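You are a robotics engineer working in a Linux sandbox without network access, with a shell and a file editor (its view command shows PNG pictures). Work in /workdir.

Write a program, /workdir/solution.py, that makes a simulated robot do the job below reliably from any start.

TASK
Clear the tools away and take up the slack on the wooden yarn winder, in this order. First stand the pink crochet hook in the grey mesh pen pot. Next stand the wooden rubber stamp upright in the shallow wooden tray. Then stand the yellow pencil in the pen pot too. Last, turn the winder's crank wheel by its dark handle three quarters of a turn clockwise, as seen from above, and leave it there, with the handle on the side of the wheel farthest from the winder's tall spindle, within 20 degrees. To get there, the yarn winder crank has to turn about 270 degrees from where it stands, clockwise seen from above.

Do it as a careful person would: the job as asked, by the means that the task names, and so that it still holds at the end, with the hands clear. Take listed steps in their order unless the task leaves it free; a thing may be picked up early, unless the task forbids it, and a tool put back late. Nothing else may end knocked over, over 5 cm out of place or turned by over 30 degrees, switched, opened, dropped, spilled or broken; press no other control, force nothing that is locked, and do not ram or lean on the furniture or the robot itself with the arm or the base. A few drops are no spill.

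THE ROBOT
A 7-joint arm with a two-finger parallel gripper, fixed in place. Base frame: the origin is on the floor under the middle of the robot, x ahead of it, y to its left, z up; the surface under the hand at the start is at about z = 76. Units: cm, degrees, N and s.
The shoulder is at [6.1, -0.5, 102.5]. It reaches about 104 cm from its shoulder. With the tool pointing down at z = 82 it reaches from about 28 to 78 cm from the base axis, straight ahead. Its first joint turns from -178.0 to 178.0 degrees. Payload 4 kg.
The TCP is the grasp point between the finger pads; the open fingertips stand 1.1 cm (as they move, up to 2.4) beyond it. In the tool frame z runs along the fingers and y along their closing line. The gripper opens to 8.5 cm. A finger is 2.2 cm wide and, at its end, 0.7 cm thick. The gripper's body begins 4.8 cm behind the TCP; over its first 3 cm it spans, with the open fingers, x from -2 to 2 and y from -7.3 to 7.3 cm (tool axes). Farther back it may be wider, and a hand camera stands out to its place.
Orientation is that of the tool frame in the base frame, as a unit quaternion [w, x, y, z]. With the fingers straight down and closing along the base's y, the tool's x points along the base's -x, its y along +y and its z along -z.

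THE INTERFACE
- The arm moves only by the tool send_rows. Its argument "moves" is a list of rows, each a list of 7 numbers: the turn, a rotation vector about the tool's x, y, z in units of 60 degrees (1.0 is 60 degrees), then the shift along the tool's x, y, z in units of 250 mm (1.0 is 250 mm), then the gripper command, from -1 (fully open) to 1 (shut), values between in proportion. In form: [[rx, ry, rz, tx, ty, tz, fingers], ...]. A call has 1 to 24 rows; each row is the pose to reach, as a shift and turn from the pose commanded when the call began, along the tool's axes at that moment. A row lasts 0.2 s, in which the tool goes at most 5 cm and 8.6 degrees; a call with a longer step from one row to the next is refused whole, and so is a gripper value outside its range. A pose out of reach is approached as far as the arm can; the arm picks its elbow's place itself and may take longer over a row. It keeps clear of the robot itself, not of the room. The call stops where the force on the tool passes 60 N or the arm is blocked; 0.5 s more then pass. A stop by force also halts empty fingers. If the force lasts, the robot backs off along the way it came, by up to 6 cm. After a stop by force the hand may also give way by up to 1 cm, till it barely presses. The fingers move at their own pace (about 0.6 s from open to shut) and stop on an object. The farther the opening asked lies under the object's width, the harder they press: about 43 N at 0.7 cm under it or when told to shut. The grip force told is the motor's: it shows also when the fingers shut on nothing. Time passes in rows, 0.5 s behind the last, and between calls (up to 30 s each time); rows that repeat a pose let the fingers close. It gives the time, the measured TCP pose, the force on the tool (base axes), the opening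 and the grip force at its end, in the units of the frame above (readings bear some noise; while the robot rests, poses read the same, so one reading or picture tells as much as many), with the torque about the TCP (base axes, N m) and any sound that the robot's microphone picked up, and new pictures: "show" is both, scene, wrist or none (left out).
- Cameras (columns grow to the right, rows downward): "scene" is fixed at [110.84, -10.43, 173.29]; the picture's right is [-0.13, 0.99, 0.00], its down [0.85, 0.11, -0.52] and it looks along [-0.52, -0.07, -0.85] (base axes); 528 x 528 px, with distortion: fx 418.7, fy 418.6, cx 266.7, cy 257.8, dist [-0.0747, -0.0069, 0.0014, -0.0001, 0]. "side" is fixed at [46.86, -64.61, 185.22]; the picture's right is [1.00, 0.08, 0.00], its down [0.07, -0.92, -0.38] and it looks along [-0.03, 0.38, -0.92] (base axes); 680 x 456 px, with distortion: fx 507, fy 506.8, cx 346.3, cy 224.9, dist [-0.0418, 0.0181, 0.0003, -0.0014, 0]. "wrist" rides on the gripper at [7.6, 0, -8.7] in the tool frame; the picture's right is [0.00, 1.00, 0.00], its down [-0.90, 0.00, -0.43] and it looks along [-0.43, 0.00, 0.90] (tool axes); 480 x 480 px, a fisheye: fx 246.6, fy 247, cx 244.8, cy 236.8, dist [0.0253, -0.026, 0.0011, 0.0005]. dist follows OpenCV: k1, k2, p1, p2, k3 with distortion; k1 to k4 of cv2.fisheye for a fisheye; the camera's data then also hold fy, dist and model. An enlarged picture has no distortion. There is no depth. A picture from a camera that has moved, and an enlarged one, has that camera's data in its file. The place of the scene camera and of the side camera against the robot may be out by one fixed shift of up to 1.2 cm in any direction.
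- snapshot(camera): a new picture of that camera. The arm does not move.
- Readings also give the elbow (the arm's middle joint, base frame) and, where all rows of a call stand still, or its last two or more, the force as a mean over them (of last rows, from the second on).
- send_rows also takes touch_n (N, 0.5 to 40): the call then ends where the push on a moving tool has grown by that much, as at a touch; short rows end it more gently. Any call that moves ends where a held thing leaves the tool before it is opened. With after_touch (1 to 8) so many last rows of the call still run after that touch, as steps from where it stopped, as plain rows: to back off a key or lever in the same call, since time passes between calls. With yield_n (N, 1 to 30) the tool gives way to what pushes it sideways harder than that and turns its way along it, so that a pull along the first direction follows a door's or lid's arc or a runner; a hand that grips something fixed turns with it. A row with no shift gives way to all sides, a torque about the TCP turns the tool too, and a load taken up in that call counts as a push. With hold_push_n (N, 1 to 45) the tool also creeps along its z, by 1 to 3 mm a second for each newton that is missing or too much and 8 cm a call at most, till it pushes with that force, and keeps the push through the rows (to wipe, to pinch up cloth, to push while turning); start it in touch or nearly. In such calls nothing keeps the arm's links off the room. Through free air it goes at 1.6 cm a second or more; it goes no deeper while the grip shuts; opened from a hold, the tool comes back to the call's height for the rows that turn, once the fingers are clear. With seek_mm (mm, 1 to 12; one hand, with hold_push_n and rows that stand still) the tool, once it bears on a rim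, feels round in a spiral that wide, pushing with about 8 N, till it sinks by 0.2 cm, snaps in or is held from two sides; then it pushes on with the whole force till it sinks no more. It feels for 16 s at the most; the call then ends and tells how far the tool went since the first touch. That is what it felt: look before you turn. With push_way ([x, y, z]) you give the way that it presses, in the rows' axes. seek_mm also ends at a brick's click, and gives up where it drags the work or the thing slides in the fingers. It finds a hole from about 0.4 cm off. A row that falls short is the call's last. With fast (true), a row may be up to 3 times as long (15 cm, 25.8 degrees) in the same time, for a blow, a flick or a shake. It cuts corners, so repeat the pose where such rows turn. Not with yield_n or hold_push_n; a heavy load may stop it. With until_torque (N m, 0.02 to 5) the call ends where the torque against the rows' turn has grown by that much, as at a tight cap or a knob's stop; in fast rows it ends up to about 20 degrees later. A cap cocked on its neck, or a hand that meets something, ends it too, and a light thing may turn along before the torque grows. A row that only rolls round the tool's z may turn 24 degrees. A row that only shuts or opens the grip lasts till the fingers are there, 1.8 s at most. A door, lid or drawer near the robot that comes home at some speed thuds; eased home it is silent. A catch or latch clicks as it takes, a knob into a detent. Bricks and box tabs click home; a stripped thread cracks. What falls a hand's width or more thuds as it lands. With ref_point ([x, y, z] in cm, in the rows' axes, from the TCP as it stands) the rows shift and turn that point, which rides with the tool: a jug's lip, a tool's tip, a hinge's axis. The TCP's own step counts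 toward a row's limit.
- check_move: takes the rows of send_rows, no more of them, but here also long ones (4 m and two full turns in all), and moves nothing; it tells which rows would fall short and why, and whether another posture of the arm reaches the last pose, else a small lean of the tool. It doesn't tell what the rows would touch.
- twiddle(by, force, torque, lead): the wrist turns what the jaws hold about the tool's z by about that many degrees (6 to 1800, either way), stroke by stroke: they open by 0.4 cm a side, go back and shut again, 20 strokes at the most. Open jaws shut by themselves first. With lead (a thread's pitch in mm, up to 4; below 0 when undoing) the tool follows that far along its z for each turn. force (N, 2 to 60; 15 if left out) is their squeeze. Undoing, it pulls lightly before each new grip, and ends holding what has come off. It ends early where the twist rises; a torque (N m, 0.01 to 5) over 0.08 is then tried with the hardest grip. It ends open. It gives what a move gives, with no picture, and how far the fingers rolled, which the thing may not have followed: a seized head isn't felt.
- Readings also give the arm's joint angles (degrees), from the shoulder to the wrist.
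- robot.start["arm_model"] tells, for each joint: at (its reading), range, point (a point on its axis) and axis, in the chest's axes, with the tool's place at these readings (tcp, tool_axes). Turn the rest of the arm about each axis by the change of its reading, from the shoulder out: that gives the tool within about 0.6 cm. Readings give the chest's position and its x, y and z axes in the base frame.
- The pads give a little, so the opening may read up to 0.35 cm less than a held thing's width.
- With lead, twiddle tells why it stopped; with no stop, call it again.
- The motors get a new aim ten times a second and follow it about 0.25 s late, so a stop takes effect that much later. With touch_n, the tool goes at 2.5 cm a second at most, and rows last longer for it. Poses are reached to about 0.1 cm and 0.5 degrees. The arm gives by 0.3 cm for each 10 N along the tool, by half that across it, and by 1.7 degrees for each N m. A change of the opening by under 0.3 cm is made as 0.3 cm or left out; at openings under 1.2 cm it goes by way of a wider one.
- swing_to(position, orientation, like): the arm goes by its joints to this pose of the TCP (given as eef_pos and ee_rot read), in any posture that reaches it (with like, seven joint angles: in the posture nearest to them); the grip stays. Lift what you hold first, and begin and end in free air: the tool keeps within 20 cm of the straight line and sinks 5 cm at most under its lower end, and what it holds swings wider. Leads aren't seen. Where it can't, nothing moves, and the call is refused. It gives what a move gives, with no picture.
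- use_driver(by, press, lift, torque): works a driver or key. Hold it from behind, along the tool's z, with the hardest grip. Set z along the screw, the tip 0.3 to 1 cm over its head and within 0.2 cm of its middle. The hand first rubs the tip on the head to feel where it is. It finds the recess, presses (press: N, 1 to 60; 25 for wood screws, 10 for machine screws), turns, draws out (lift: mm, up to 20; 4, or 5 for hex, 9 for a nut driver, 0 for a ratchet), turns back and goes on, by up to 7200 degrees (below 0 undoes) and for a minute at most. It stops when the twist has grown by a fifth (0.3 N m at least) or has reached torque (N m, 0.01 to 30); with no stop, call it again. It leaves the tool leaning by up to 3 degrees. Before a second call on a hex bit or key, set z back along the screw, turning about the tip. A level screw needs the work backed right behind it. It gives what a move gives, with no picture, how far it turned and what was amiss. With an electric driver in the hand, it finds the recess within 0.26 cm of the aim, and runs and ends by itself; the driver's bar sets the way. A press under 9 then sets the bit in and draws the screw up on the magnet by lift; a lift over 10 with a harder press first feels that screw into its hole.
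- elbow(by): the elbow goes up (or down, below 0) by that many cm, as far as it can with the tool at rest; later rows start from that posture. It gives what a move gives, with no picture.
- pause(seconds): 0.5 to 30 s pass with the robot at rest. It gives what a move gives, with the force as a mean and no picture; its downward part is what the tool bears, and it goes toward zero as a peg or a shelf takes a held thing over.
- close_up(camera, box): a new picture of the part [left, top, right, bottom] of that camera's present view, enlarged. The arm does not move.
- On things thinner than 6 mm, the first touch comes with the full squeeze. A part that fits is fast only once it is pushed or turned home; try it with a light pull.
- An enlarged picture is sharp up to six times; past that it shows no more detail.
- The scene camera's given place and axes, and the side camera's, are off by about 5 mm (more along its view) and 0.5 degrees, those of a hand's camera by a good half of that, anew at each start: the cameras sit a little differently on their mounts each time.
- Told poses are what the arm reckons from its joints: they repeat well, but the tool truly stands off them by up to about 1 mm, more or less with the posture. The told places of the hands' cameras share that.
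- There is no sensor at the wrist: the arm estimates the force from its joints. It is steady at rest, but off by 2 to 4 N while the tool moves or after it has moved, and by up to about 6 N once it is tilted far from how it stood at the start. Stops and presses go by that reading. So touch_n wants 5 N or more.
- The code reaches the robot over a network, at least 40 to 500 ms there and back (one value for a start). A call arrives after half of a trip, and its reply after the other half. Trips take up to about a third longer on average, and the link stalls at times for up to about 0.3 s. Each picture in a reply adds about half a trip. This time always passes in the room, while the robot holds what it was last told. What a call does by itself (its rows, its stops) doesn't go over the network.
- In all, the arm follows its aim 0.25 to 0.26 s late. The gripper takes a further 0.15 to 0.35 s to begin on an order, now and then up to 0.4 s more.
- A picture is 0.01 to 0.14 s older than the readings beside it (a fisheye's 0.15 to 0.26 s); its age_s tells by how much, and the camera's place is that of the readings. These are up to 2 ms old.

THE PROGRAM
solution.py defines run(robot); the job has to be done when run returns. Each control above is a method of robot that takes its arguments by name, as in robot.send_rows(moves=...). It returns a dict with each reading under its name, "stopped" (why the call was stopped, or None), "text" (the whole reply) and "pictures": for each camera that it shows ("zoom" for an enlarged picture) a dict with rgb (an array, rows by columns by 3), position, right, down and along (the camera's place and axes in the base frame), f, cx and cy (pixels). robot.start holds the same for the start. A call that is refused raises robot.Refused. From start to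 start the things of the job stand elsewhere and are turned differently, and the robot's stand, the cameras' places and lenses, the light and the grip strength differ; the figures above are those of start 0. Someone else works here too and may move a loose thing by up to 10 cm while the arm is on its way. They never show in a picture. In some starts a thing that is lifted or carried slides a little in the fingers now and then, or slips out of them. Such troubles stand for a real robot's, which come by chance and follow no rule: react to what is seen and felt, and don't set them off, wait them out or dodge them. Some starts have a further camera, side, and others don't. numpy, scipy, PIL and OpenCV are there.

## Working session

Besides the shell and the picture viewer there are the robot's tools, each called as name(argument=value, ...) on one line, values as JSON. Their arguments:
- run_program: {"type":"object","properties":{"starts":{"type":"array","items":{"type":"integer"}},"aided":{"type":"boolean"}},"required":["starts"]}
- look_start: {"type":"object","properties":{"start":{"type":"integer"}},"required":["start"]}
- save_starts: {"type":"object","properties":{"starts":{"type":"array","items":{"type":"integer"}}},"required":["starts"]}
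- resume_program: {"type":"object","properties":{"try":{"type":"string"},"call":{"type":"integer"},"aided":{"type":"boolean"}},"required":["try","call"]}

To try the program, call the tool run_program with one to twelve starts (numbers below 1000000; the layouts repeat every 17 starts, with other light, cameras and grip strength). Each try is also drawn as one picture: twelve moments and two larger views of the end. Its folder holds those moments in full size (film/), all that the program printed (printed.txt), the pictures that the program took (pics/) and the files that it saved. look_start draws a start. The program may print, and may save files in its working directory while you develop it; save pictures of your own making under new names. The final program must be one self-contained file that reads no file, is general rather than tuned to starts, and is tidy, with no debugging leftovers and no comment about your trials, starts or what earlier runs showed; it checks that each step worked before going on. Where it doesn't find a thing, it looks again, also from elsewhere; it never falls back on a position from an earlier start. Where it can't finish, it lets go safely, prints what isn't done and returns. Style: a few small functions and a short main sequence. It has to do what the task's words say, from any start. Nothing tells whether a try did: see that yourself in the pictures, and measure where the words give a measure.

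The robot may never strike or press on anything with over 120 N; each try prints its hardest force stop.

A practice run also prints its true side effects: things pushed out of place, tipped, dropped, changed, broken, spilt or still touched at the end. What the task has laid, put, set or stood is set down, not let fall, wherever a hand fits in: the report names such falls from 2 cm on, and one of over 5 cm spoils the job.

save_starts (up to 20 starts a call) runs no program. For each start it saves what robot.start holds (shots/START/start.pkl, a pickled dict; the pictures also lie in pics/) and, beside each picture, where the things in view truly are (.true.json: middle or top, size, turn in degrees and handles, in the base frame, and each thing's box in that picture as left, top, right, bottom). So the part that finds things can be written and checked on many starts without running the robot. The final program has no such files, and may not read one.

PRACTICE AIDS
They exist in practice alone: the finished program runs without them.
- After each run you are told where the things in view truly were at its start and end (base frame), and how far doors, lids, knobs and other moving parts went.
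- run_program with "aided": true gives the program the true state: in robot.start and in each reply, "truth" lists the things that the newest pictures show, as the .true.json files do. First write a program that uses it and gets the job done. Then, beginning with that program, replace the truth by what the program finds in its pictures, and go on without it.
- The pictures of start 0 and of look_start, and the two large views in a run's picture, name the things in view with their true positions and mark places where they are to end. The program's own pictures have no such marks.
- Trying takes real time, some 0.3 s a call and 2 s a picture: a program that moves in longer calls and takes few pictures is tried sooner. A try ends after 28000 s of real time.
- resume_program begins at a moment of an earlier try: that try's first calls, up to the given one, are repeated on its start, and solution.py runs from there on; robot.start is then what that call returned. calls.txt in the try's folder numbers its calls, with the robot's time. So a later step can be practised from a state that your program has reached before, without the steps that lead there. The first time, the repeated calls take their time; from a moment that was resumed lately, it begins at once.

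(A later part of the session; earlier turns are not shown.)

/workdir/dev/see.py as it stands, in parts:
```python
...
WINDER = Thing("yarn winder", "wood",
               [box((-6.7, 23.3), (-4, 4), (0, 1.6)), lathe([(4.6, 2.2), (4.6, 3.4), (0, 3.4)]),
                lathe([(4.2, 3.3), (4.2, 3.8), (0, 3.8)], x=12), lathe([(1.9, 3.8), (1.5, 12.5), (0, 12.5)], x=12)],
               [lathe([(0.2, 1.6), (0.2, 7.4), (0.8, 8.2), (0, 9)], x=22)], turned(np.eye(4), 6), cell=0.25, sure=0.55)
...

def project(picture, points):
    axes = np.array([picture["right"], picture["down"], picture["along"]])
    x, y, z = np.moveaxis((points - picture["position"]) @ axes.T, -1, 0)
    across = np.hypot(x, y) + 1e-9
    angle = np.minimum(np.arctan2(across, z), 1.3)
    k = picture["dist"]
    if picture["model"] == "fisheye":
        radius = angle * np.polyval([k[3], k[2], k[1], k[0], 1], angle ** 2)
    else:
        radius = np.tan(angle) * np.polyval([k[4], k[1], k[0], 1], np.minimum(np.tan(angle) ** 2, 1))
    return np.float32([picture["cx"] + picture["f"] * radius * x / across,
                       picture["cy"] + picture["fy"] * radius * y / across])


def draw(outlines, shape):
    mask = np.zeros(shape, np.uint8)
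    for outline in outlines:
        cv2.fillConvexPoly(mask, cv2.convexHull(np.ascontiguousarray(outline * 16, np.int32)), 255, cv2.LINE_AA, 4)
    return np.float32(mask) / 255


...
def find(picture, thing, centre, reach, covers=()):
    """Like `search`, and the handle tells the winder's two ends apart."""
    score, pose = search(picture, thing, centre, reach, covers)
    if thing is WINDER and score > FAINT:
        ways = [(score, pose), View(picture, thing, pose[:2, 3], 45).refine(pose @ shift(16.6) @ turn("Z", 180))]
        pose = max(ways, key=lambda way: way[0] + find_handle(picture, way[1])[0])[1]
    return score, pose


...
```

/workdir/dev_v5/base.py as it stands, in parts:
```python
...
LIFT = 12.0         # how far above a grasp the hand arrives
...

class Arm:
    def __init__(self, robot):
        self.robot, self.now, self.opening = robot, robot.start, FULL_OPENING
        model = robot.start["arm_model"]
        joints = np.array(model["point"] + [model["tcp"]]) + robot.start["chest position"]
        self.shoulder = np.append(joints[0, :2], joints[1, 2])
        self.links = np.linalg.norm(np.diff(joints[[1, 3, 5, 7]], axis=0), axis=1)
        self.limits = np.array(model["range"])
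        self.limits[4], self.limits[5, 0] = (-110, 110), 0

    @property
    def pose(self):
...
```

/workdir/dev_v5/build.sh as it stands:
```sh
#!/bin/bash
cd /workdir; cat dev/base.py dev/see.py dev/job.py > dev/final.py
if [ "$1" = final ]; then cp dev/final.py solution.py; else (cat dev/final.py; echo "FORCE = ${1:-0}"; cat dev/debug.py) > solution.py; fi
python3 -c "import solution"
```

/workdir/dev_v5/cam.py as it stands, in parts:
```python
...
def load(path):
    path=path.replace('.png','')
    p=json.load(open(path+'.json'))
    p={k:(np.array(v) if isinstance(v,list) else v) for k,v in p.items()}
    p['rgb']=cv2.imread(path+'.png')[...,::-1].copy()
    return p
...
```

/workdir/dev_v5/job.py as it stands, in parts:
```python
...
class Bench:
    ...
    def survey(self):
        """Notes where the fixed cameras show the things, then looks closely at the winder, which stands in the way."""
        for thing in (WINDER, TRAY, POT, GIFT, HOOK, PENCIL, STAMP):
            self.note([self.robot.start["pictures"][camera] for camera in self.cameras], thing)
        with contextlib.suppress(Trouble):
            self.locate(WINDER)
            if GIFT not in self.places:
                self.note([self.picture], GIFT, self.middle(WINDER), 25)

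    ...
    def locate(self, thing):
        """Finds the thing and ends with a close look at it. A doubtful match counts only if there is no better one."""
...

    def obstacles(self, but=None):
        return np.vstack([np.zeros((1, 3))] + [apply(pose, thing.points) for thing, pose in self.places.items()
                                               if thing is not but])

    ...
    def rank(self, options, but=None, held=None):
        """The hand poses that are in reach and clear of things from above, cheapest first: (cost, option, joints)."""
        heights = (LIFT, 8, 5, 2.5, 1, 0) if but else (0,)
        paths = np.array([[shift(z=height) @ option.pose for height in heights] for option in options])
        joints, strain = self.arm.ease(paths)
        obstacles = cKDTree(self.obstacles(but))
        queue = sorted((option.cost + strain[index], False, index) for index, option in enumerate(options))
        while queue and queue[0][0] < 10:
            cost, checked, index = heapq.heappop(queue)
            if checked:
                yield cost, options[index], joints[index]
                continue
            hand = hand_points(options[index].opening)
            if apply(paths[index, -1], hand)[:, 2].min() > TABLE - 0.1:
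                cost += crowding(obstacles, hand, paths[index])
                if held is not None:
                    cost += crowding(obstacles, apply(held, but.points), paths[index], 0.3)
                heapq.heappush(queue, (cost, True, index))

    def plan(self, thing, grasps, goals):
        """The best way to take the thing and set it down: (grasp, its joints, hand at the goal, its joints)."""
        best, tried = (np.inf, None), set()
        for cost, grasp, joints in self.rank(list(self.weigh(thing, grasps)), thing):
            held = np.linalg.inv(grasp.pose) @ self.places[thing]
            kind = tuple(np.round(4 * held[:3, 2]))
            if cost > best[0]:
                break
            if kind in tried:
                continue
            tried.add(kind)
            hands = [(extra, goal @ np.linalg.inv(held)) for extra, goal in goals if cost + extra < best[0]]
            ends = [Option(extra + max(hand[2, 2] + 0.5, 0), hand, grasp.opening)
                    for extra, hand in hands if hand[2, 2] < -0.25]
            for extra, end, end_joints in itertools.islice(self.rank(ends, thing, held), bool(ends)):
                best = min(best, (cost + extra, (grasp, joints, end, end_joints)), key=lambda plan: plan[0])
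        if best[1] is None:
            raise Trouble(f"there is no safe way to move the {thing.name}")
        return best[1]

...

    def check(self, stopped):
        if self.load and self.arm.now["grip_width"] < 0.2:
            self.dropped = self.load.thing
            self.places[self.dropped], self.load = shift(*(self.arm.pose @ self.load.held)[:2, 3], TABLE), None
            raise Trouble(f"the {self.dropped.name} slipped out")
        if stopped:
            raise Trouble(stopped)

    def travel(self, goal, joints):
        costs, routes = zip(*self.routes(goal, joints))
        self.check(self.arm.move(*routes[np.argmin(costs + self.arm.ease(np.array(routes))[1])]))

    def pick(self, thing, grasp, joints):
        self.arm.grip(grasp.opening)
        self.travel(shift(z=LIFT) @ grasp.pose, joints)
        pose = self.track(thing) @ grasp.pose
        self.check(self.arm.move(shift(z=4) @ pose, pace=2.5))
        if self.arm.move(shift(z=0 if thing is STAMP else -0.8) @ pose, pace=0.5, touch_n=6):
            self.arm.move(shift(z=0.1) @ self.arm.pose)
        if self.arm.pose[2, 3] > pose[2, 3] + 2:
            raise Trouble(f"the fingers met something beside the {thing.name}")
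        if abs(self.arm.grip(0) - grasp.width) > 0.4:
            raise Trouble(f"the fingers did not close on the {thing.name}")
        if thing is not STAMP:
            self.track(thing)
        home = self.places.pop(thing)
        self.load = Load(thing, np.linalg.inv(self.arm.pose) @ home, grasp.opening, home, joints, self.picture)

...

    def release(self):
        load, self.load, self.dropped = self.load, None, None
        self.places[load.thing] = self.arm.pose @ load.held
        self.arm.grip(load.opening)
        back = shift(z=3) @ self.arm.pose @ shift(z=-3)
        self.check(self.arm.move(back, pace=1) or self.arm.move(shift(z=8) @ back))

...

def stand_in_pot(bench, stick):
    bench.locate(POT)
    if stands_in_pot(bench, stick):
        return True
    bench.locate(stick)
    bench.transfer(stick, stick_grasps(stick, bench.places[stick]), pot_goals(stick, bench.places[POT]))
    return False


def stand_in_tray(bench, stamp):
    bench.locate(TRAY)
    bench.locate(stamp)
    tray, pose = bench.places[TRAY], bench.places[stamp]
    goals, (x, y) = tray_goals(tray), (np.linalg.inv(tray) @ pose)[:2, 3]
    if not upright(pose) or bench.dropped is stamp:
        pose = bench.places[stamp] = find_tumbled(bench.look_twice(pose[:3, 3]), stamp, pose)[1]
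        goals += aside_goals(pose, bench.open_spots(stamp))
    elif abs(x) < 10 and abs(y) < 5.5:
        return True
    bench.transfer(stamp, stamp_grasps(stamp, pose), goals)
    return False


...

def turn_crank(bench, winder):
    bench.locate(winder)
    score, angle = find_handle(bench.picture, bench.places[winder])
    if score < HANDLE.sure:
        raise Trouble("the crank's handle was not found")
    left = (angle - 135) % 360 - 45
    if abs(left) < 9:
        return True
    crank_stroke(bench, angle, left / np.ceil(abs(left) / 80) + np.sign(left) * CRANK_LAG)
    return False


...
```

run_program(starts=[20407,20408], aided=true)

```text
start 20407: the program ran to its end; ended at 335 s after 154 calls; force stops 0; side effects: none; picture: runs/021_start20407/film.png
truly, at the start (base frame, cm): crochet hook middle [45.6, 4.4, 76.3], turned 159.0 degrees; pot top [67.6, 26.5, 76.4], turned -56.0 degrees; rubber stamp middle [75.9, 0.5, 80.0], turned 80.0 degrees; wooden tray top [81.5, 42.7, 76.3], turned 100.0 degrees; pencil middle [52.2, 20.7, 76.4], turned -144.0 degrees; yarn winder crank middle [68.3, -19.5, 79.4], turned to 0.0 degrees (shut 0.0, open 360.0); ink pad middle [57.6, -8.1, 76.8], turned -135.0 degrees; index card middle [65.1, 5.0, 76.1], turned -132.0 degrees; yarn winder spindle middle [77.1, -11.3, 83.0], turned to 0.0 degrees (shut 0.0, open 360.0); pen pot middle [67.6, 26.5, 80.9], turned -56.0 degrees; loose yarn middle [83.9, 5.2, 77.3]
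truly, at the end (base frame, cm): crochet hook middle [67.7, 26.3, 82.5], turned -92.0 degrees; pot top [67.4, 25.5, 76.4], turned -56.0 degrees; rubber stamp middle [81.1, 42.9, 80.2], turned 144.0 degrees; wooden tray top [81.5, 42.7, 76.3], turned 100.0 degrees; pencil middle [66.7, 27.2, 83.7], turned 81.0 degrees; yarn winder crank middle [68.3, -20.1, 79.4], turned to 266.6 degrees (shut 0.0, open 360.0); yarn winder spindle middle [77.1, -11.3, 83.0], turned to 799.9 degrees (shut 0.0, open 360.0); loose yarn middle [79.8, -0.8, 79.4]; ink pad middle [57.6, -8.1, 76.8], turned -135.0 degrees; index card middle [65.1, 5.0, 76.1], turned -132.0 degrees; box lid middle [94.8, -13.4, 83.1], turned -131.0 degrees; gift box middle [94.8, -13.4, 80.1], turned -131.0 degrees; desk lamp middle [98.3, -28.3, 98.8], turned 150.0 degrees; desk lamp switch middle [90.6, -32.2, 78.2], slid to -0.0 (shut 0.0, open 0.2); pen pot middle [67.4, 25.5, 80.9], turned -56.0 degrees; kitchen scale tare button middle [104.9, -6.6, 77.9], slid to -0.0 (shut 0.0, open 0.2)
truly, parts that move: yarn winder crank turns from 0 (shut) to 360 (open) degrees: 0 at the start, 0 to 266.6 on the way, 266.6 at the end; yarn winder spindle turns from 0 (shut) to 360 (open) degrees: 0 at the start, 0 to 799.9 on the way, 799.9 at the end; desk lamp switch slides from 0 (shut) to 2 (open) mm: -0 at the start, -0 to -0 on the way, -0 at the end; kitchen scale tare button slides from 0 (shut) to 2 (open) mm: -0 at the start, -0 to -0 on the way, -0 at the end; cream second upper arch turns from 0 (shut) to 180 (open) degrees: 168 at the start, 168 to 168 on the way, 168 at the end; cream second lower arch turns from 0 (shut) to 180 (open) degrees: 168 at the start, 168 to 168 on the way, 168 at the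 end
Done.

start 20408: the program ran to its end; ended at 344 s after 160 calls; force stops 0; side effects: none; picture: runs/021_start20408/film.png
truly, at the start (base frame, cm): crochet hook middle [34.9, -29.7, 76.3], turned -171.0 degrees; pot top [48.8, -6.8, 76.4], turned 54.0 degrees; rubber stamp middle [68.5, -34.8, 79.9], turned 149.0 degrees; wooden tray top [76.7, 7.4, 76.3], turned 16.0 degrees; pencil middle [44.2, -13.6, 76.4], turned -57.0 degrees; yarn winder crank middle [61.2, -54.8, 79.4], turned to 0.0 degrees (shut 0.0, open 360.0); pen pot middle [48.8, -6.8, 80.9], turned 54.0 degrees; index card middle [58.0, -30.4, 76.1], turned -132.0 degrees; ink pad middle [50.5, -43.5, 76.8], turned -135.0 degrees
truly, at the end (base frame, cm): crochet hook middle [48.6, -7.6, 82.5], turned 84.0 degrees; pot top [48.8, -6.8, 76.4], turned 54.0 degrees; rubber stamp middle [76.2, 8.2, 80.2], turned -167.0 degrees; wooden tray top [76.7, 7.4, 76.3], turned 16.0 degrees; pencil middle [48.6, -5.0, 83.6], turned 68.0 degrees; yarn winder crank middle [61.2, -55.4, 79.4], turned to 271.5 degrees (shut 0.0, open 360.0); yarn winder spindle middle [70.0, -46.7, 83.0], turned to 814.6 degrees (shut 0.0, open 360.0); ink pad middle [50.5, -43.5, 76.8], turned -135.0 degrees; loose yarn middle [72.6, -36.2, 79.4]; index card middle [58.0, -30.4, 76.1], turned -132.0 degrees; box lid middle [87.7, -48.8, 83.1], turned -131.0 degrees; gift box middle [87.7, -48.8, 80.1], turned -131.0 degrees; desk lamp middle [91.2, -63.7, 98.8], turned 150.0 degrees; desk lamp switch middle [83.5, -67.6, 78.2], slid to -0.0 (shut 0.0, open 0.2); pen pot middle [48.8, -6.8, 80.9], turned 54.0 degrees
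truly, parts that move: yarn winder crank turns from 0 (shut) to 360 (open) degrees: 0 at the start, -4.8 to 271.5 on the way, 271.5 at the end; yarn winder spindle turns from 0 (shut) to 360 (open) degrees: 0 at the start, -14.3 to 814.6 on the way, 814.6 at the end; desk lamp switch slides from 0 (shut) to 2 (open) mm: -0 at the start, -0 to -0 on the way, -0 at the end; cream second upper arch turns from 0 (shut) to 180 (open) degrees: 168 at the start, 168 to 168 on the way, 168 at the end; cream second lower arch turns from 0 (shut) to 180 (open) degrees: 168 at the start, 168 to 168 on the way, 168 at the end; kitchen scale tare button slides from 0 (shut) to 2 (open) mm: -0 at the start, -0 to -0 on the way, -0 at the end
the pencil slipped out
Done.
```

```bash
cd /workdir; python3 dev/summ.py 021 | cut -c1-2200; grep -n "MOVED pot" -B22 -A6 runs/021_start20407/log.txt | cut -c1-210
```

```text
== runs/021_start20407
18:grip 0.6 21.7N 21:hand[0.1 0.1 0. ] 36 [81.1, 86.4] 29:hand[ 0.3  0.1 -0.3] 67 [76.4, 90.6] 29:MOVED pot_top [67.6, 26.5, 76.4] -> [67.5 25.8 76.4] -56.0 None 30:MOVED crochet hook [67.9, 27.3, 83.5] -> [67.8 27.7 83.2] -95.0 65 DOWN
 51:grip 2.76 24.1N 51:MOVED rubber stamp [75.9, 0.5, 80.0] -> [76.2 0.5 80. ] 80.0 4 52:hand[ 0.2  0.  -0. ] 3 [80.1, 88.0] DOWN
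 60:see rubber stamp 0.42 err[-0.13  0.3 ] 76:grip 0.76 23.7N 79:hand[0.5 0.2 0.2] 32 [81.5, 88.0] 87:MOVED crochet hook [67.8, 27.7, 83.2] -> [67.7 26.3 82.5] -92.0 59 87:MOVED pot_top [67.5, 25.8, 76.4] -> [67.4 25.5 76.4] -56.0 None 88:MOVED pencil [66.9, 27.6, 84.6] -> [66.7 27.2 83.7] 81.0 56 DOWN
 104:grip 1.83 19.2N crank 4.3 crank 62.2 crank 62.1 115:grip 1.92 18.6N crank 60.1 crank 119.4 crank 119.5 126:grip 1.83 19.5N crank 115.4 crank 185.6 crank 185.8 137:grip 1.92 19.1N crank 181.1 crank 221.6 148:grip 1.92 18.5N crank 221.0 crank 266.6 note Done.
== runs/021_start20408
17:grip 0.6 21.4N 20:hand[-0.2 -0.2  0. ] 42 [80.5, 86.3] 29:MOVED crochet hook [48.9, -7.8, 83.4] -> [48.6 -7.6 82.5] 84.0 54 DOWN
 50:grip 2.73 22.8N 51:hand[-0.2 -0.5 -0.2] 11 [79.7, 87.8] 53:MOVED rubber stamp [76.3, 7.5, 80.4] -> [76.2 8.2 80.2] -167.0 0 DOWN
 65:see pencil 0.39 err[ 0.35 -0.79] 75:grip 0.75 22.7N 78:grip 0.0 18.5N 78:STOP z91.0 stopped in row 4: the held thing left the tool; the commanded pose is  78:hand[-5.6 -0.3 10.9] 18 [75.9, 76.9] note the pencil slipped out 93:grip 0.68 22.5N 93:MOVED pencil [45.0, -14.7, 76.4] -> [ 45.3 -14.6 76.4] -60.0 17 96:hand[ 0.5 -0.4  0.3] 28 [89.2, 96.9] 105:MOVED pencil [47.8, -5.6, 84.6] -> [48.6 -5. 83.6] 68.0 57 DOWN
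 121:grip 1.85 18.1N crank -4.8 crank 59.8 crank 60.2 132:grip 1.87 17.7N crank 62.2 crank 141.3 143:grip 1.87 18.0N crank 146.1 crank 213.9 crank 214.1 154:grip 1.87 18.4N crank 216.2 crank 271.5 note Done.
43-21 send_ 72.1 [54.83, 10.34, 87.32] F [-1.7, -0.2, -2.2] w 0.6 22.2 q [-8, 40, -9, 88, -21, 59, 43]  
44-      inhand crochet hook [0.09 0.09 0.02] 36 [81.1, 86.4]
45-22 send_ 76.7 [67.25, 27.2, 100.84] F [-1.3, 1.0, -2.3] w 0.6 22.7 q [10, 42, 9, 69, -54, 67, -82]  
46-      inhand crochet hook [0.1  0.19 0.05] 71 [87.7, 102.3]
47-      inhand crochet hook [0.13 0.16 0.03] 71 [87.7, 102.3]
48-24 snapshot wrist
49-      inhand crochet hook [0.13 0.16 0.03] 71 [87.7, 102.3]
50-     track pen pot 0.80 moved 0.5 err [0.3  0.18] (0.2s)
51-     find_droop 0.0 (0.0s)
52-     find_droop -0.5 (0.0s)
53-25 send_ 78.9 [67.76, 27.21, 100.54] F [-1.6, 0.6, -2.1] w 0.6 22.5 q [10, 42, 9, 68, -54, 67, -83]  
54-      inhand crochet hook [0.14 0.17 0.  ] 70 [87.4, 102.0]
55-26 send_ 81.2 [67.73, 27.24, 96.45] F [-0.5, 0.8, -1.4] w 0.6 22.1 q [10, 45, 8, 72, -56, 63, -78]  
56-      inhand crochet hook [0.1  0.14 0.06] 70 [83.3, 97.9]
57-      inhand crochet hook [0.08 0.15 0.04] 70 [83.4, 98.0]
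58-28 snapshot wrist
59-      inhand crochet hook [0.08 0.15 0.04] 70 [83.4, 97.9]
60-     track pen pot 0.73 moved 0.0 err [0.27 0.16] (0.3s)
61-     find_droop 0.0 (0.0s)
62-     find_droop -0.5 (0.0s)
63-29 send_ 86.8 [67.74, 27.3, 89.21] F [-1.2, 2.2, -2.2] w 0.6 22.2 q [10, 50, 7, 76, -60, 57, -70] stopped in row 16: the force on the tool changed by as much as was asked; the commanded pose now lies on the 
64-      inhand crochet hook [ 0.27  0.1  -0.32] 67 [76.4, 90.6]
65:      MOVED pot_top [67.6, 26.5, 76.4] -> [67.5 25.8 76.4] -56.0 None
66-     lower 0.31 (0.0s)
67-30 send_ 88.2 [67.7, 27.22, 89.25] F [-1.4, 1.1, -1.7] w 3.0 0.1 q [9, 50, 7, 76, -60, 57, -70]  
68-      MOVED crochet hook [67.9, 27.3, 83.5] -> [67.8 27.7 83.2] -95.0 65
69-31 send_ 90.0 [67.36, 25.12, 94.39] F [-1.4, 0.9, -2.5] w 3.0 0.0 q [8, 45, 8, 74, -57, 62, -73]  
70-32 send_ 91.1 [67.27, 25.16, 102.37] F [0.7, 0.1, -1.9] w 3.0 0.0 q [9, 41, 10, 67, -53, 70, -83]  
71-     release set_down (0.0s)
--
127-79 send_ 190.3 [48.33, 23.83, 88.75] F [-1.6, -0.4, -2.2] w 0.76 23.7 q [30, 24, 10, 115, -35, 27, -43]  
128-      inhand pencil [0.51 0.25 0.16] 32 [81.5, 88.0]
129-80 send_ 193.7 [66.19, 27.42, 105.2] F [-1.5, 0.9, -2.7] w 0.76 23.6 q [4, 34, 1, 83, -65, 56, -77]  
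130-      inhand pencil [0.56 0.24 0.24] 70 [90.4, 106.8]
131-      inhand pencil [0.51 0.22 0.21] 70 [90.4, 106.9]
132-82 snapshot wrist
133-      inhand pencil [0.51 0.22 0.21] 70 [90.4, 106.9]
134-     track pen pot 0.31 moved 0.5 err [0.38 0.26] (0.2s)
135-     find_droop -2.5 (0.0s)
136-     find_droop -1.5 (0.0s)
137-83 send_ 196.0 [66.87, 27.56, 101.7] F [-1.3, 0.8, -2.6] w 0.76 24.2 q [3, 38, -1, 85, -69, 54, -71]  
138-      inhand pencil [0.59 0.24 0.21] 71 [86.8, 103.4]
139-84 send_ 198.4 [66.86, 27.62, 97.76] F [-1.5, 1.2, -2.7] w 0.76 23.6 q [3, 41, -1, 87, -72, 52, -64]  
140-      inhand pencil [0.58 0.22 0.15] 71 [82.9, 99.4]
141-      inhand pencil [0.63 0.22 0.19] 71 [82.9, 99.4]
142-86 snapshot wrist
143-      inhand pencil [0.63 0.22 0.19] 71 [82.9, 99.4]
144-     track pen pot 0.52 moved 0.1 err [0.34 0.18] (0.3s)
145-     find_droop -2.5 (0.0s)
146-     find_droop -1.5 (0.0s)
147-87 send_ 203.6 [66.8, 27.64, 91.1] F [-1.0, 0.3, -3.0] w 0.69 23.0 q [2, 47, -3, 90, -78, 49, -54] stopped in row 16: the force on the tool changed by as much as was asked; the commanded pose now lies on th
148-      MOVED crochet hook [67.8, 27.7, 83.2] -> [67.7 26.3 82.5] -92.0 59
149:      MOVED pot_top [67.5, 25.8, 76.4] -> [67.4 25.5 76.4] -56.0 None
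150-      inhand pencil [0.57 0.22 0.09] 69 [76.4, 92.8]
151-     lower 0.91 (0.0s)
152-88 send_ 205.0 [66.83, 27.6, 91.18] F [-0.6, 1.0, -2.9] w 3.0 0.0 q [2, 47, -3, 90, -78, 49, -54]  
153-      MOVED pencil [66.9, 27.6, 84.6] -> [66.7 27.2 83.7] 81.0 56
154-89 send_ 206.8 [65.95, 25.21, 95.87] F [-1.6, 0.8, -2.8] w 3.0 0.0 q [0, 41, -2, 90, -74, 53, -59]  
155-90 send_ 207.9 [66.02, 25.31, 103.89] F [-1.2, 2.0, -3.1] w 3.0 0.0 q [2, 35, 1, 85, -67, 58, -72]  
```

```bash
cd /workdir; sed -n '/^122 /,$p' runs/021_start20407/log.txt | grep -v "search\|snapshot" | cut -c1-170; python3 - <<'E'
import json,glob,numpy as np
for f in sorted(glob.glob('/workdir/runs/020_start20407/pics/1[2-9]*.json')):
    j=json.load(open(f)); print(f[-14:],j['position'],j['along'],j['right'])
E
```

```text
122 send_ 276.4 [68.41, -12.39, 102.38] F [-0.4, -0.2, -0.3] w 4.56 0.0 q [-8, 40, 9, 54, -7, 77, 5]  
123 send_ 277.8 [71.82, -18.47, 92.62] F [-1.1, 0.7, 0.2] w 4.56 0.1 q [-16, 50, 4, 51, -7, 70, 24]  
124 send_ 278.7 [71.59, -18.47, 88.43] F [-1.0, 0.2, -0.1] w 4.56 0.1 q [-16, 52, 4, 55, -8, 64, 25]  
125 send_ 280.9 [71.85, -18.56, 84.64] F [-0.1, -1.1, -0.4] w 4.56 0.1 q [-16, 54, 3, 58, -8, 59, 26]  
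126 send_ 282.7 [71.83, -18.61, 84.69] F [-0.5, -0.8, -1.1] w 1.83 19.5 q [-16, 54, 3, 58, -8, 59, 26]  
      crank 115.4
127 send_ 286.0 [69.91, -22.62, 84.66] F [5.3, 0.5, 0.0] w 1.83 18.9 q [-21, 53, 3, 60, -8, 58, 30]  
      crank 185.6
128 send_ 287.8 [69.9, -22.63, 84.65] F [-0.4, -0.2, -0.1] w 4.52 0.0 q [-21, 53, 3, 60, -8, 58, 30]  
      crank 185.8
129 send_ 289.4 [69.7, -22.76, 92.58] F [-0.7, -0.6, -2.1] w 4.52 0.1 q [-21, 50, 3, 53, -8, 69, 29]  
130 send_ 291.0 [68.33, -12.44, 102.33] F [-0.5, -0.1, -2.1] w 4.52 0.0 q [-8, 39, 8, 55, -6, 76, 4]  
     find_handle 0.55 -94.1 (0.1s)
     find_handle 0.27 90.8 (0.1s)
     find_handle 0.55 -94.1 (0.1s)
133 send_ 298.5 [68.36, -12.41, 102.33] F [-0.5, -0.2, -1.9] w 4.52 0.1 q [-8, 39, 8, 55, -6, 76, 4]  
134 send_ 299.9 [70.55, -22.15, 92.59] F [-0.3, 0.2, 0.5] w 4.52 0.0 q [-16, 50, 9, 52, -8, 68, 7]  
135 send_ 300.9 [70.57, -22.09, 88.55] F [-0.6, 0.6, 0.0] w 4.52 0.1 q [-16, 52, 9, 56, -8, 63, 7]  
136 send_ 303.1 [70.57, -22.09, 84.58] F [-0.7, 0.2, -0.2] w 4.52 0.1 q [-16, 54, 8, 59, -9, 57, 8]  
137 send_ 304.6 [70.59, -22.25, 84.59] F [1.0, -1.0, -0.8] w 1.92 19.1 q [-16, 54, 8, 60, -8, 57, 8]  
      crank 181.1
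138 send_ 307.0 [67.7, -23.07, 84.59] F [2.7, -4.3, -0.9] w 1.92 18.5 q [-17, 50, 8, 67, -8, 53, 10]  
      crank 221.6
139 send_ 308.8 [67.7, -23.08, 84.58] F [-0.5, -0.7, -1.0] w 4.48 0.0 q [-17, 50, 8, 67, -8, 53, 10]  
140 send_ 310.4 [67.66, -22.85, 92.71] F [-1.1, 0.5, -1.4] w 4.48 0.1 q [-17, 46, 8, 60, -8, 64, 9]  
141 send_ 312.0 [68.29, -12.52, 102.26] F [-0.5, 0.3, -0.5] w 4.48 0.1 q [-8, 40, 8, 54, -5, 76, 4]  
     find_handle 0.68 -130.8 (0.2s)
     find_handle 0.27 90.9 (0.1s)
     find_handle 0.68 -130.8 (0.2s)
144 send_ 319.6 [68.28, -12.44, 102.26] F [-1.4, 0.6, -0.4] w 4.48 0.0 q [-8, 40, 7, 54, -5, 77, 4]  
145 send_ 321.2 [68.76, -22.98, 92.55] F [0.1, 0.4, -1.3] w 4.48 0.1 q [-18, 57, 8, 36, -7, 87, 7]  
146 send_ 322.2 [68.73, -23.05, 88.61] F [-0.9, 0.3, 0.9] w 4.48 0.0 q [-18, 58, 8, 41, -7, 81, 7]  
147 send_ 324.6 [68.66, -22.97, 84.56] F [-0.3, 0.8, -0.5] w 4.48 0.0 q [-18, 60, 8, 45, -7, 76, 7]  
148 send_ 326.1 [68.62, -23.32, 84.64] F [0.4, -2.9, -0.5] w 1.92 18.5 q [-18, 60, 8, 45, -7, 75, 8]  
      crank 221.0
149 send_ 328.7 [65.3, -22.2, 84.63] F [-3.3, -8.0, -0.5] w 1.88 19.9 q [-17, 54, 8, 58, -6, 69, 8]  
      crank 266.6
150 send_ 330.5 [65.29, -22.21, 84.63] F [0.0, -0.2, -0.9] w 4.48 0.0 q [-17, 54, 8, 58, -6, 69, 8]  
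151 send_ 332.0 [65.54, -21.45, 92.63] F [-1.3, -1.0, -0.7] w 4.48 0.1 q [-17, 50, 8, 50, -6, 80, 7]  
152 send_ 334.2 [68.44, -12.48, 102.38] F [0.0, 0.8, -0.8] w 4.48 0.0 q [-9, 40, 6, 54, -5, 76, 4]  
     find_handle 0.83 -175.8 (0.2s)
     find_handle 0.29 90.4 (0.1s)
     find_handle 0.83 -175.8 (0.2s)
     note Done. 
121_wrist.json [74.16, -13.58, 112.04] [-0.2614, 0.0499, -0.9639] [-0.1826, -0.9832, -0.0014]
134_wrist.json [74.31, -13.48, 112.14] [-0.2635, 0.0484, -0.9634] [-0.176, -0.9844, -0.0013]
146_wrist.json [74.21, -13.42, 112.19] [-0.2592, 0.0473, -0.9646] [-0.1759, -0.9844, -0.0011]
159_wrist.json [74.14, -13.31, 112.19] [-0.261, 0.043, -0.9644] [-0.1756, -0.9845, 0.0037]
171_wrist.json [74.11, -13.54, 112.2] [-0.2617, 0.0534, -0.9637] [-0.1757, -0.9844, -0.0068]
183_wrist.json [74.23, -13.35, 112.14] [-0.2633, 0.047, -0.9636] [-0.1791, -0.9839, 0.0009]
```

```bash
cd /workdir; python3 - <<'E'
def sub(f,pairs):
    s=open(f).read()
    for a,b in pairs:
        assert s.count(a)==1,(f,a,s.count(a))
        s=s.replace(a,b)
    open(f,'w').write(s)
sub('dev/job.py',[
('''        with contextlib.suppress(Trouble):
            self.locate(WINDER)''','''        with contextlib.suppress(Trouble, self.robot.Refused):
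            self.locate(WINDER)'''),
('''        heights = (LIFT, 8, 5, 2.5, 1, 0) if but else (0,)
''','''        if not options:
            return
        heights = (LIFT, 8, 5, 2.5, 1, 0) if but else (0,)
'''),
('self.rank(ends, thing, held), bool(ends))','self.rank(ends, thing, held), 1)'),
('''    def obstacles(self, but=None):
''','''    def obstacles(self, but=None):
        """Points on the things that have been seen."""
'''),
('''    def check(self, stopped):
''','''    def check(self, stopped):
        """Raises Trouble if the load is gone or the move was stopped."""
'''),
('''    def travel(self, goal, joints):
''','''    def travel(self, goal, joints):
        """Goes to the goal, or to just above it, by the easiest route."""
'''),
('''    def pick(self, thing, grasp, joints):
''','''    def pick(self, thing, grasp, joints):
        """Looks once more from above the grasp, feels its way down and sees by the fingers' width that they hold."""
'''),
('''    def release(self):
''','''    def release(self):
        """Opens the fingers and draws them away from the load."""
'''),
('''def stand_in_pot(bench, stick):
''','''def stand_in_pot(bench, stick):
    """The stick is to stand in the pen pot."""
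'''),
('''def stand_in_tray(bench, stamp):
''','''def stand_in_tray(bench, stamp):
    """The stamp is to stand upright in the tray."""
'''),
('''def turn_crank(bench, winder):
''','''def turn_crank(bench, winder):
    """The handle is to stand opposite the spindle. It gets there clockwise, unless it has just gone past."""
'''),
('''    left = (angle - 135) % 360 - 45
''','''    left = (angle - 180 + 45) % 360 - 45
'''),
])
sub('dev/see.py',[
('''def project(picture, points):
''','''def project(picture, points):
    """The columns and rows at which the points appear in the picture."""
'''),
('''def draw(outlines, shape):
''','''def draw(outlines, shape):
    """A mask with the convex outlines filled in."""
'''),
('''    """Like `search`, and the handle tells the winder's two ends apart."""''','''    """Like `search`, but it also tells the winder's two ends apart, by the handle."""'''),
])
sub('dev/base.py',[
('''class Arm:
''','''class Arm:
    """The robot's arm: its last readings, its joint angles for a pose, and its moves."""

'''),
])
E
dev/build.sh final; awk 'length>120{print FILENAME": "FNR}' solution.py; grep -n "#" solution.py; grep -n -i "trial\|debug\|truth\|start [0-9]\|layout\|open(" solution.py; tail -42 solution.py; OMP_NUM_THREADS=1 timeout 500 python3 dev/t_plan.py "[0,14]" | cut -c1-200; md5sum solution.py
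```

```text
18:TABLE = 76.0        # height of the table top
19:FULL_OPENING = 8.5  # of the gripper
20:LIFT = 12.0         # how far above a grasp the hand arrives
21:BALL = 2.35         # from the stamp's middle to the middle of its ball
22:CRANK = 3.6         # from the wheel's axis to its handle
23:CRANK_LAG = 7.0     # how far the handle trails the hand that leads it
24:FAINT = 0.3         # the lowest score that counts as a match
31:# ---------------------------------------------------------------- geometry
120:# ---------------------------------------------------------------- the arm
203:# ---------------------------------------------------------------- the things
251:# ---------------------------------------------------------------- seeing
486:# ---------------------------------------------------------------- grasps and goals
549:# ---------------------------------------------------------------- working at the table
560:    # looking
658:    # planning
751:    # moving
856:# ---------------------------------------------------------------- the steps
857:# Each one looks first: it tells that its part of the job is done, or else works at it.
    bench.check(arm.move(*[pose @ aside for pose in path[1:-1]], pace=0.4))
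    arm.grip(4.5)
    arm.move(shift(z=8) @ arm.pose, pace=2)


def turn_crank(bench, winder):
    """The handle is to stand opposite the spindle. It gets there clockwise, unless it has just gone past."""
    bench.locate(winder)
    score, angle = find_handle(bench.picture, bench.places[winder])
    if score < HANDLE.sure:
        raise Trouble("the crank's handle was not found")
    left = (angle - 180 + 45) % 360 - 45
    if abs(left) < 9:
        return True
    crank_stroke(bench, angle, left / np.ceil(abs(left) / 80) + np.sign(left) * CRANK_LAG)
    return False


def finish(bench, step, thing):
    """Works at a step till a look shows it done; tells whether that came about."""
    for _ in range(12):
        try:
            bench.let_go()
            if step(bench, thing):
                return True
        except (Trouble, bench.robot.Refused) as trouble:
            print(trouble)
    return False


def run(robot):
    bench = Bench(robot)
    bench.survey()
    steps = [("stand the crochet hook in the pen pot", stand_in_pot, HOOK),
             ("stand the stamp in the tray", stand_in_tray, STAMP),
             ("stand the pencil in the pen pot", stand_in_pot, PENCIL),
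             ("turn the crank", turn_crank, WINDER)]
    while steps and finish(bench, *steps[0][1:]):
        steps.pop(0)
    with contextlib.suppress(Trouble, robot.Refused):
        bench.let_go()
    print("Not done: " + "; ".join(step[0] for step in steps) if steps else "Done.")
 0 t hook 0.0/0.7 r 56 head  165 lean  25 roll   0 w0.75 | 0.4 r 81 head -138 lean -45 roll   0 | route 1 0.3 h [ 6  8  9  9 11 19 19] back 0.0
 0  stamp 0.1/0.3 r 64 head  -50 lean  30 roll   0 w2.8 | 0.1 r 85 head  -28 lean  30 roll   0 | route 2 0.0 h [ 9 18 15  8 20 20  8] back 0.0
 0 pencil 0.5/0.7 r 59 head   53 lean  25 roll   0 w0.75 | 1.5 r 82 head -127 lean -55 roll   0 | route 6 0.0 h [ 7  7  8 10 12 20 25] back 0.0
14 t hook 0.0/0.6 r 48 head  -40 lean  25 roll   0 w0.75 | 0.4 r 77 head -132 lean -45 roll   0 | route 0 0.4 h [ 6  6  7  9 15 19 19] back 0.0
14  stamp 0.9/1.0 r 75 head   16 lean  15 roll   0 w2.1 | 3.2 r 62 head  -63 lean  15 roll   0 | route 7 0.0 h [17  9  9  9  9  9  9] back 0.0
14  stamp 0.2/0.5 r 58 head -139 lean -30 roll   0 w2.8 | 0.1 r 86 head  -48 lean  59 roll   9 | route 0 0.2 h [10 10 10 10 10  8  7] back 0.0
14 pencil 0.2/0.5 r 47 head  141 lean  25 roll   0 w0.75 | 1.5 r 77 head -121 lean -55 roll   0 | route 2 0.1 h [ 7  7  7  8  9 19 25] back 0.1
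45995a124454900fbc281729fbdb1484  solution.py
```

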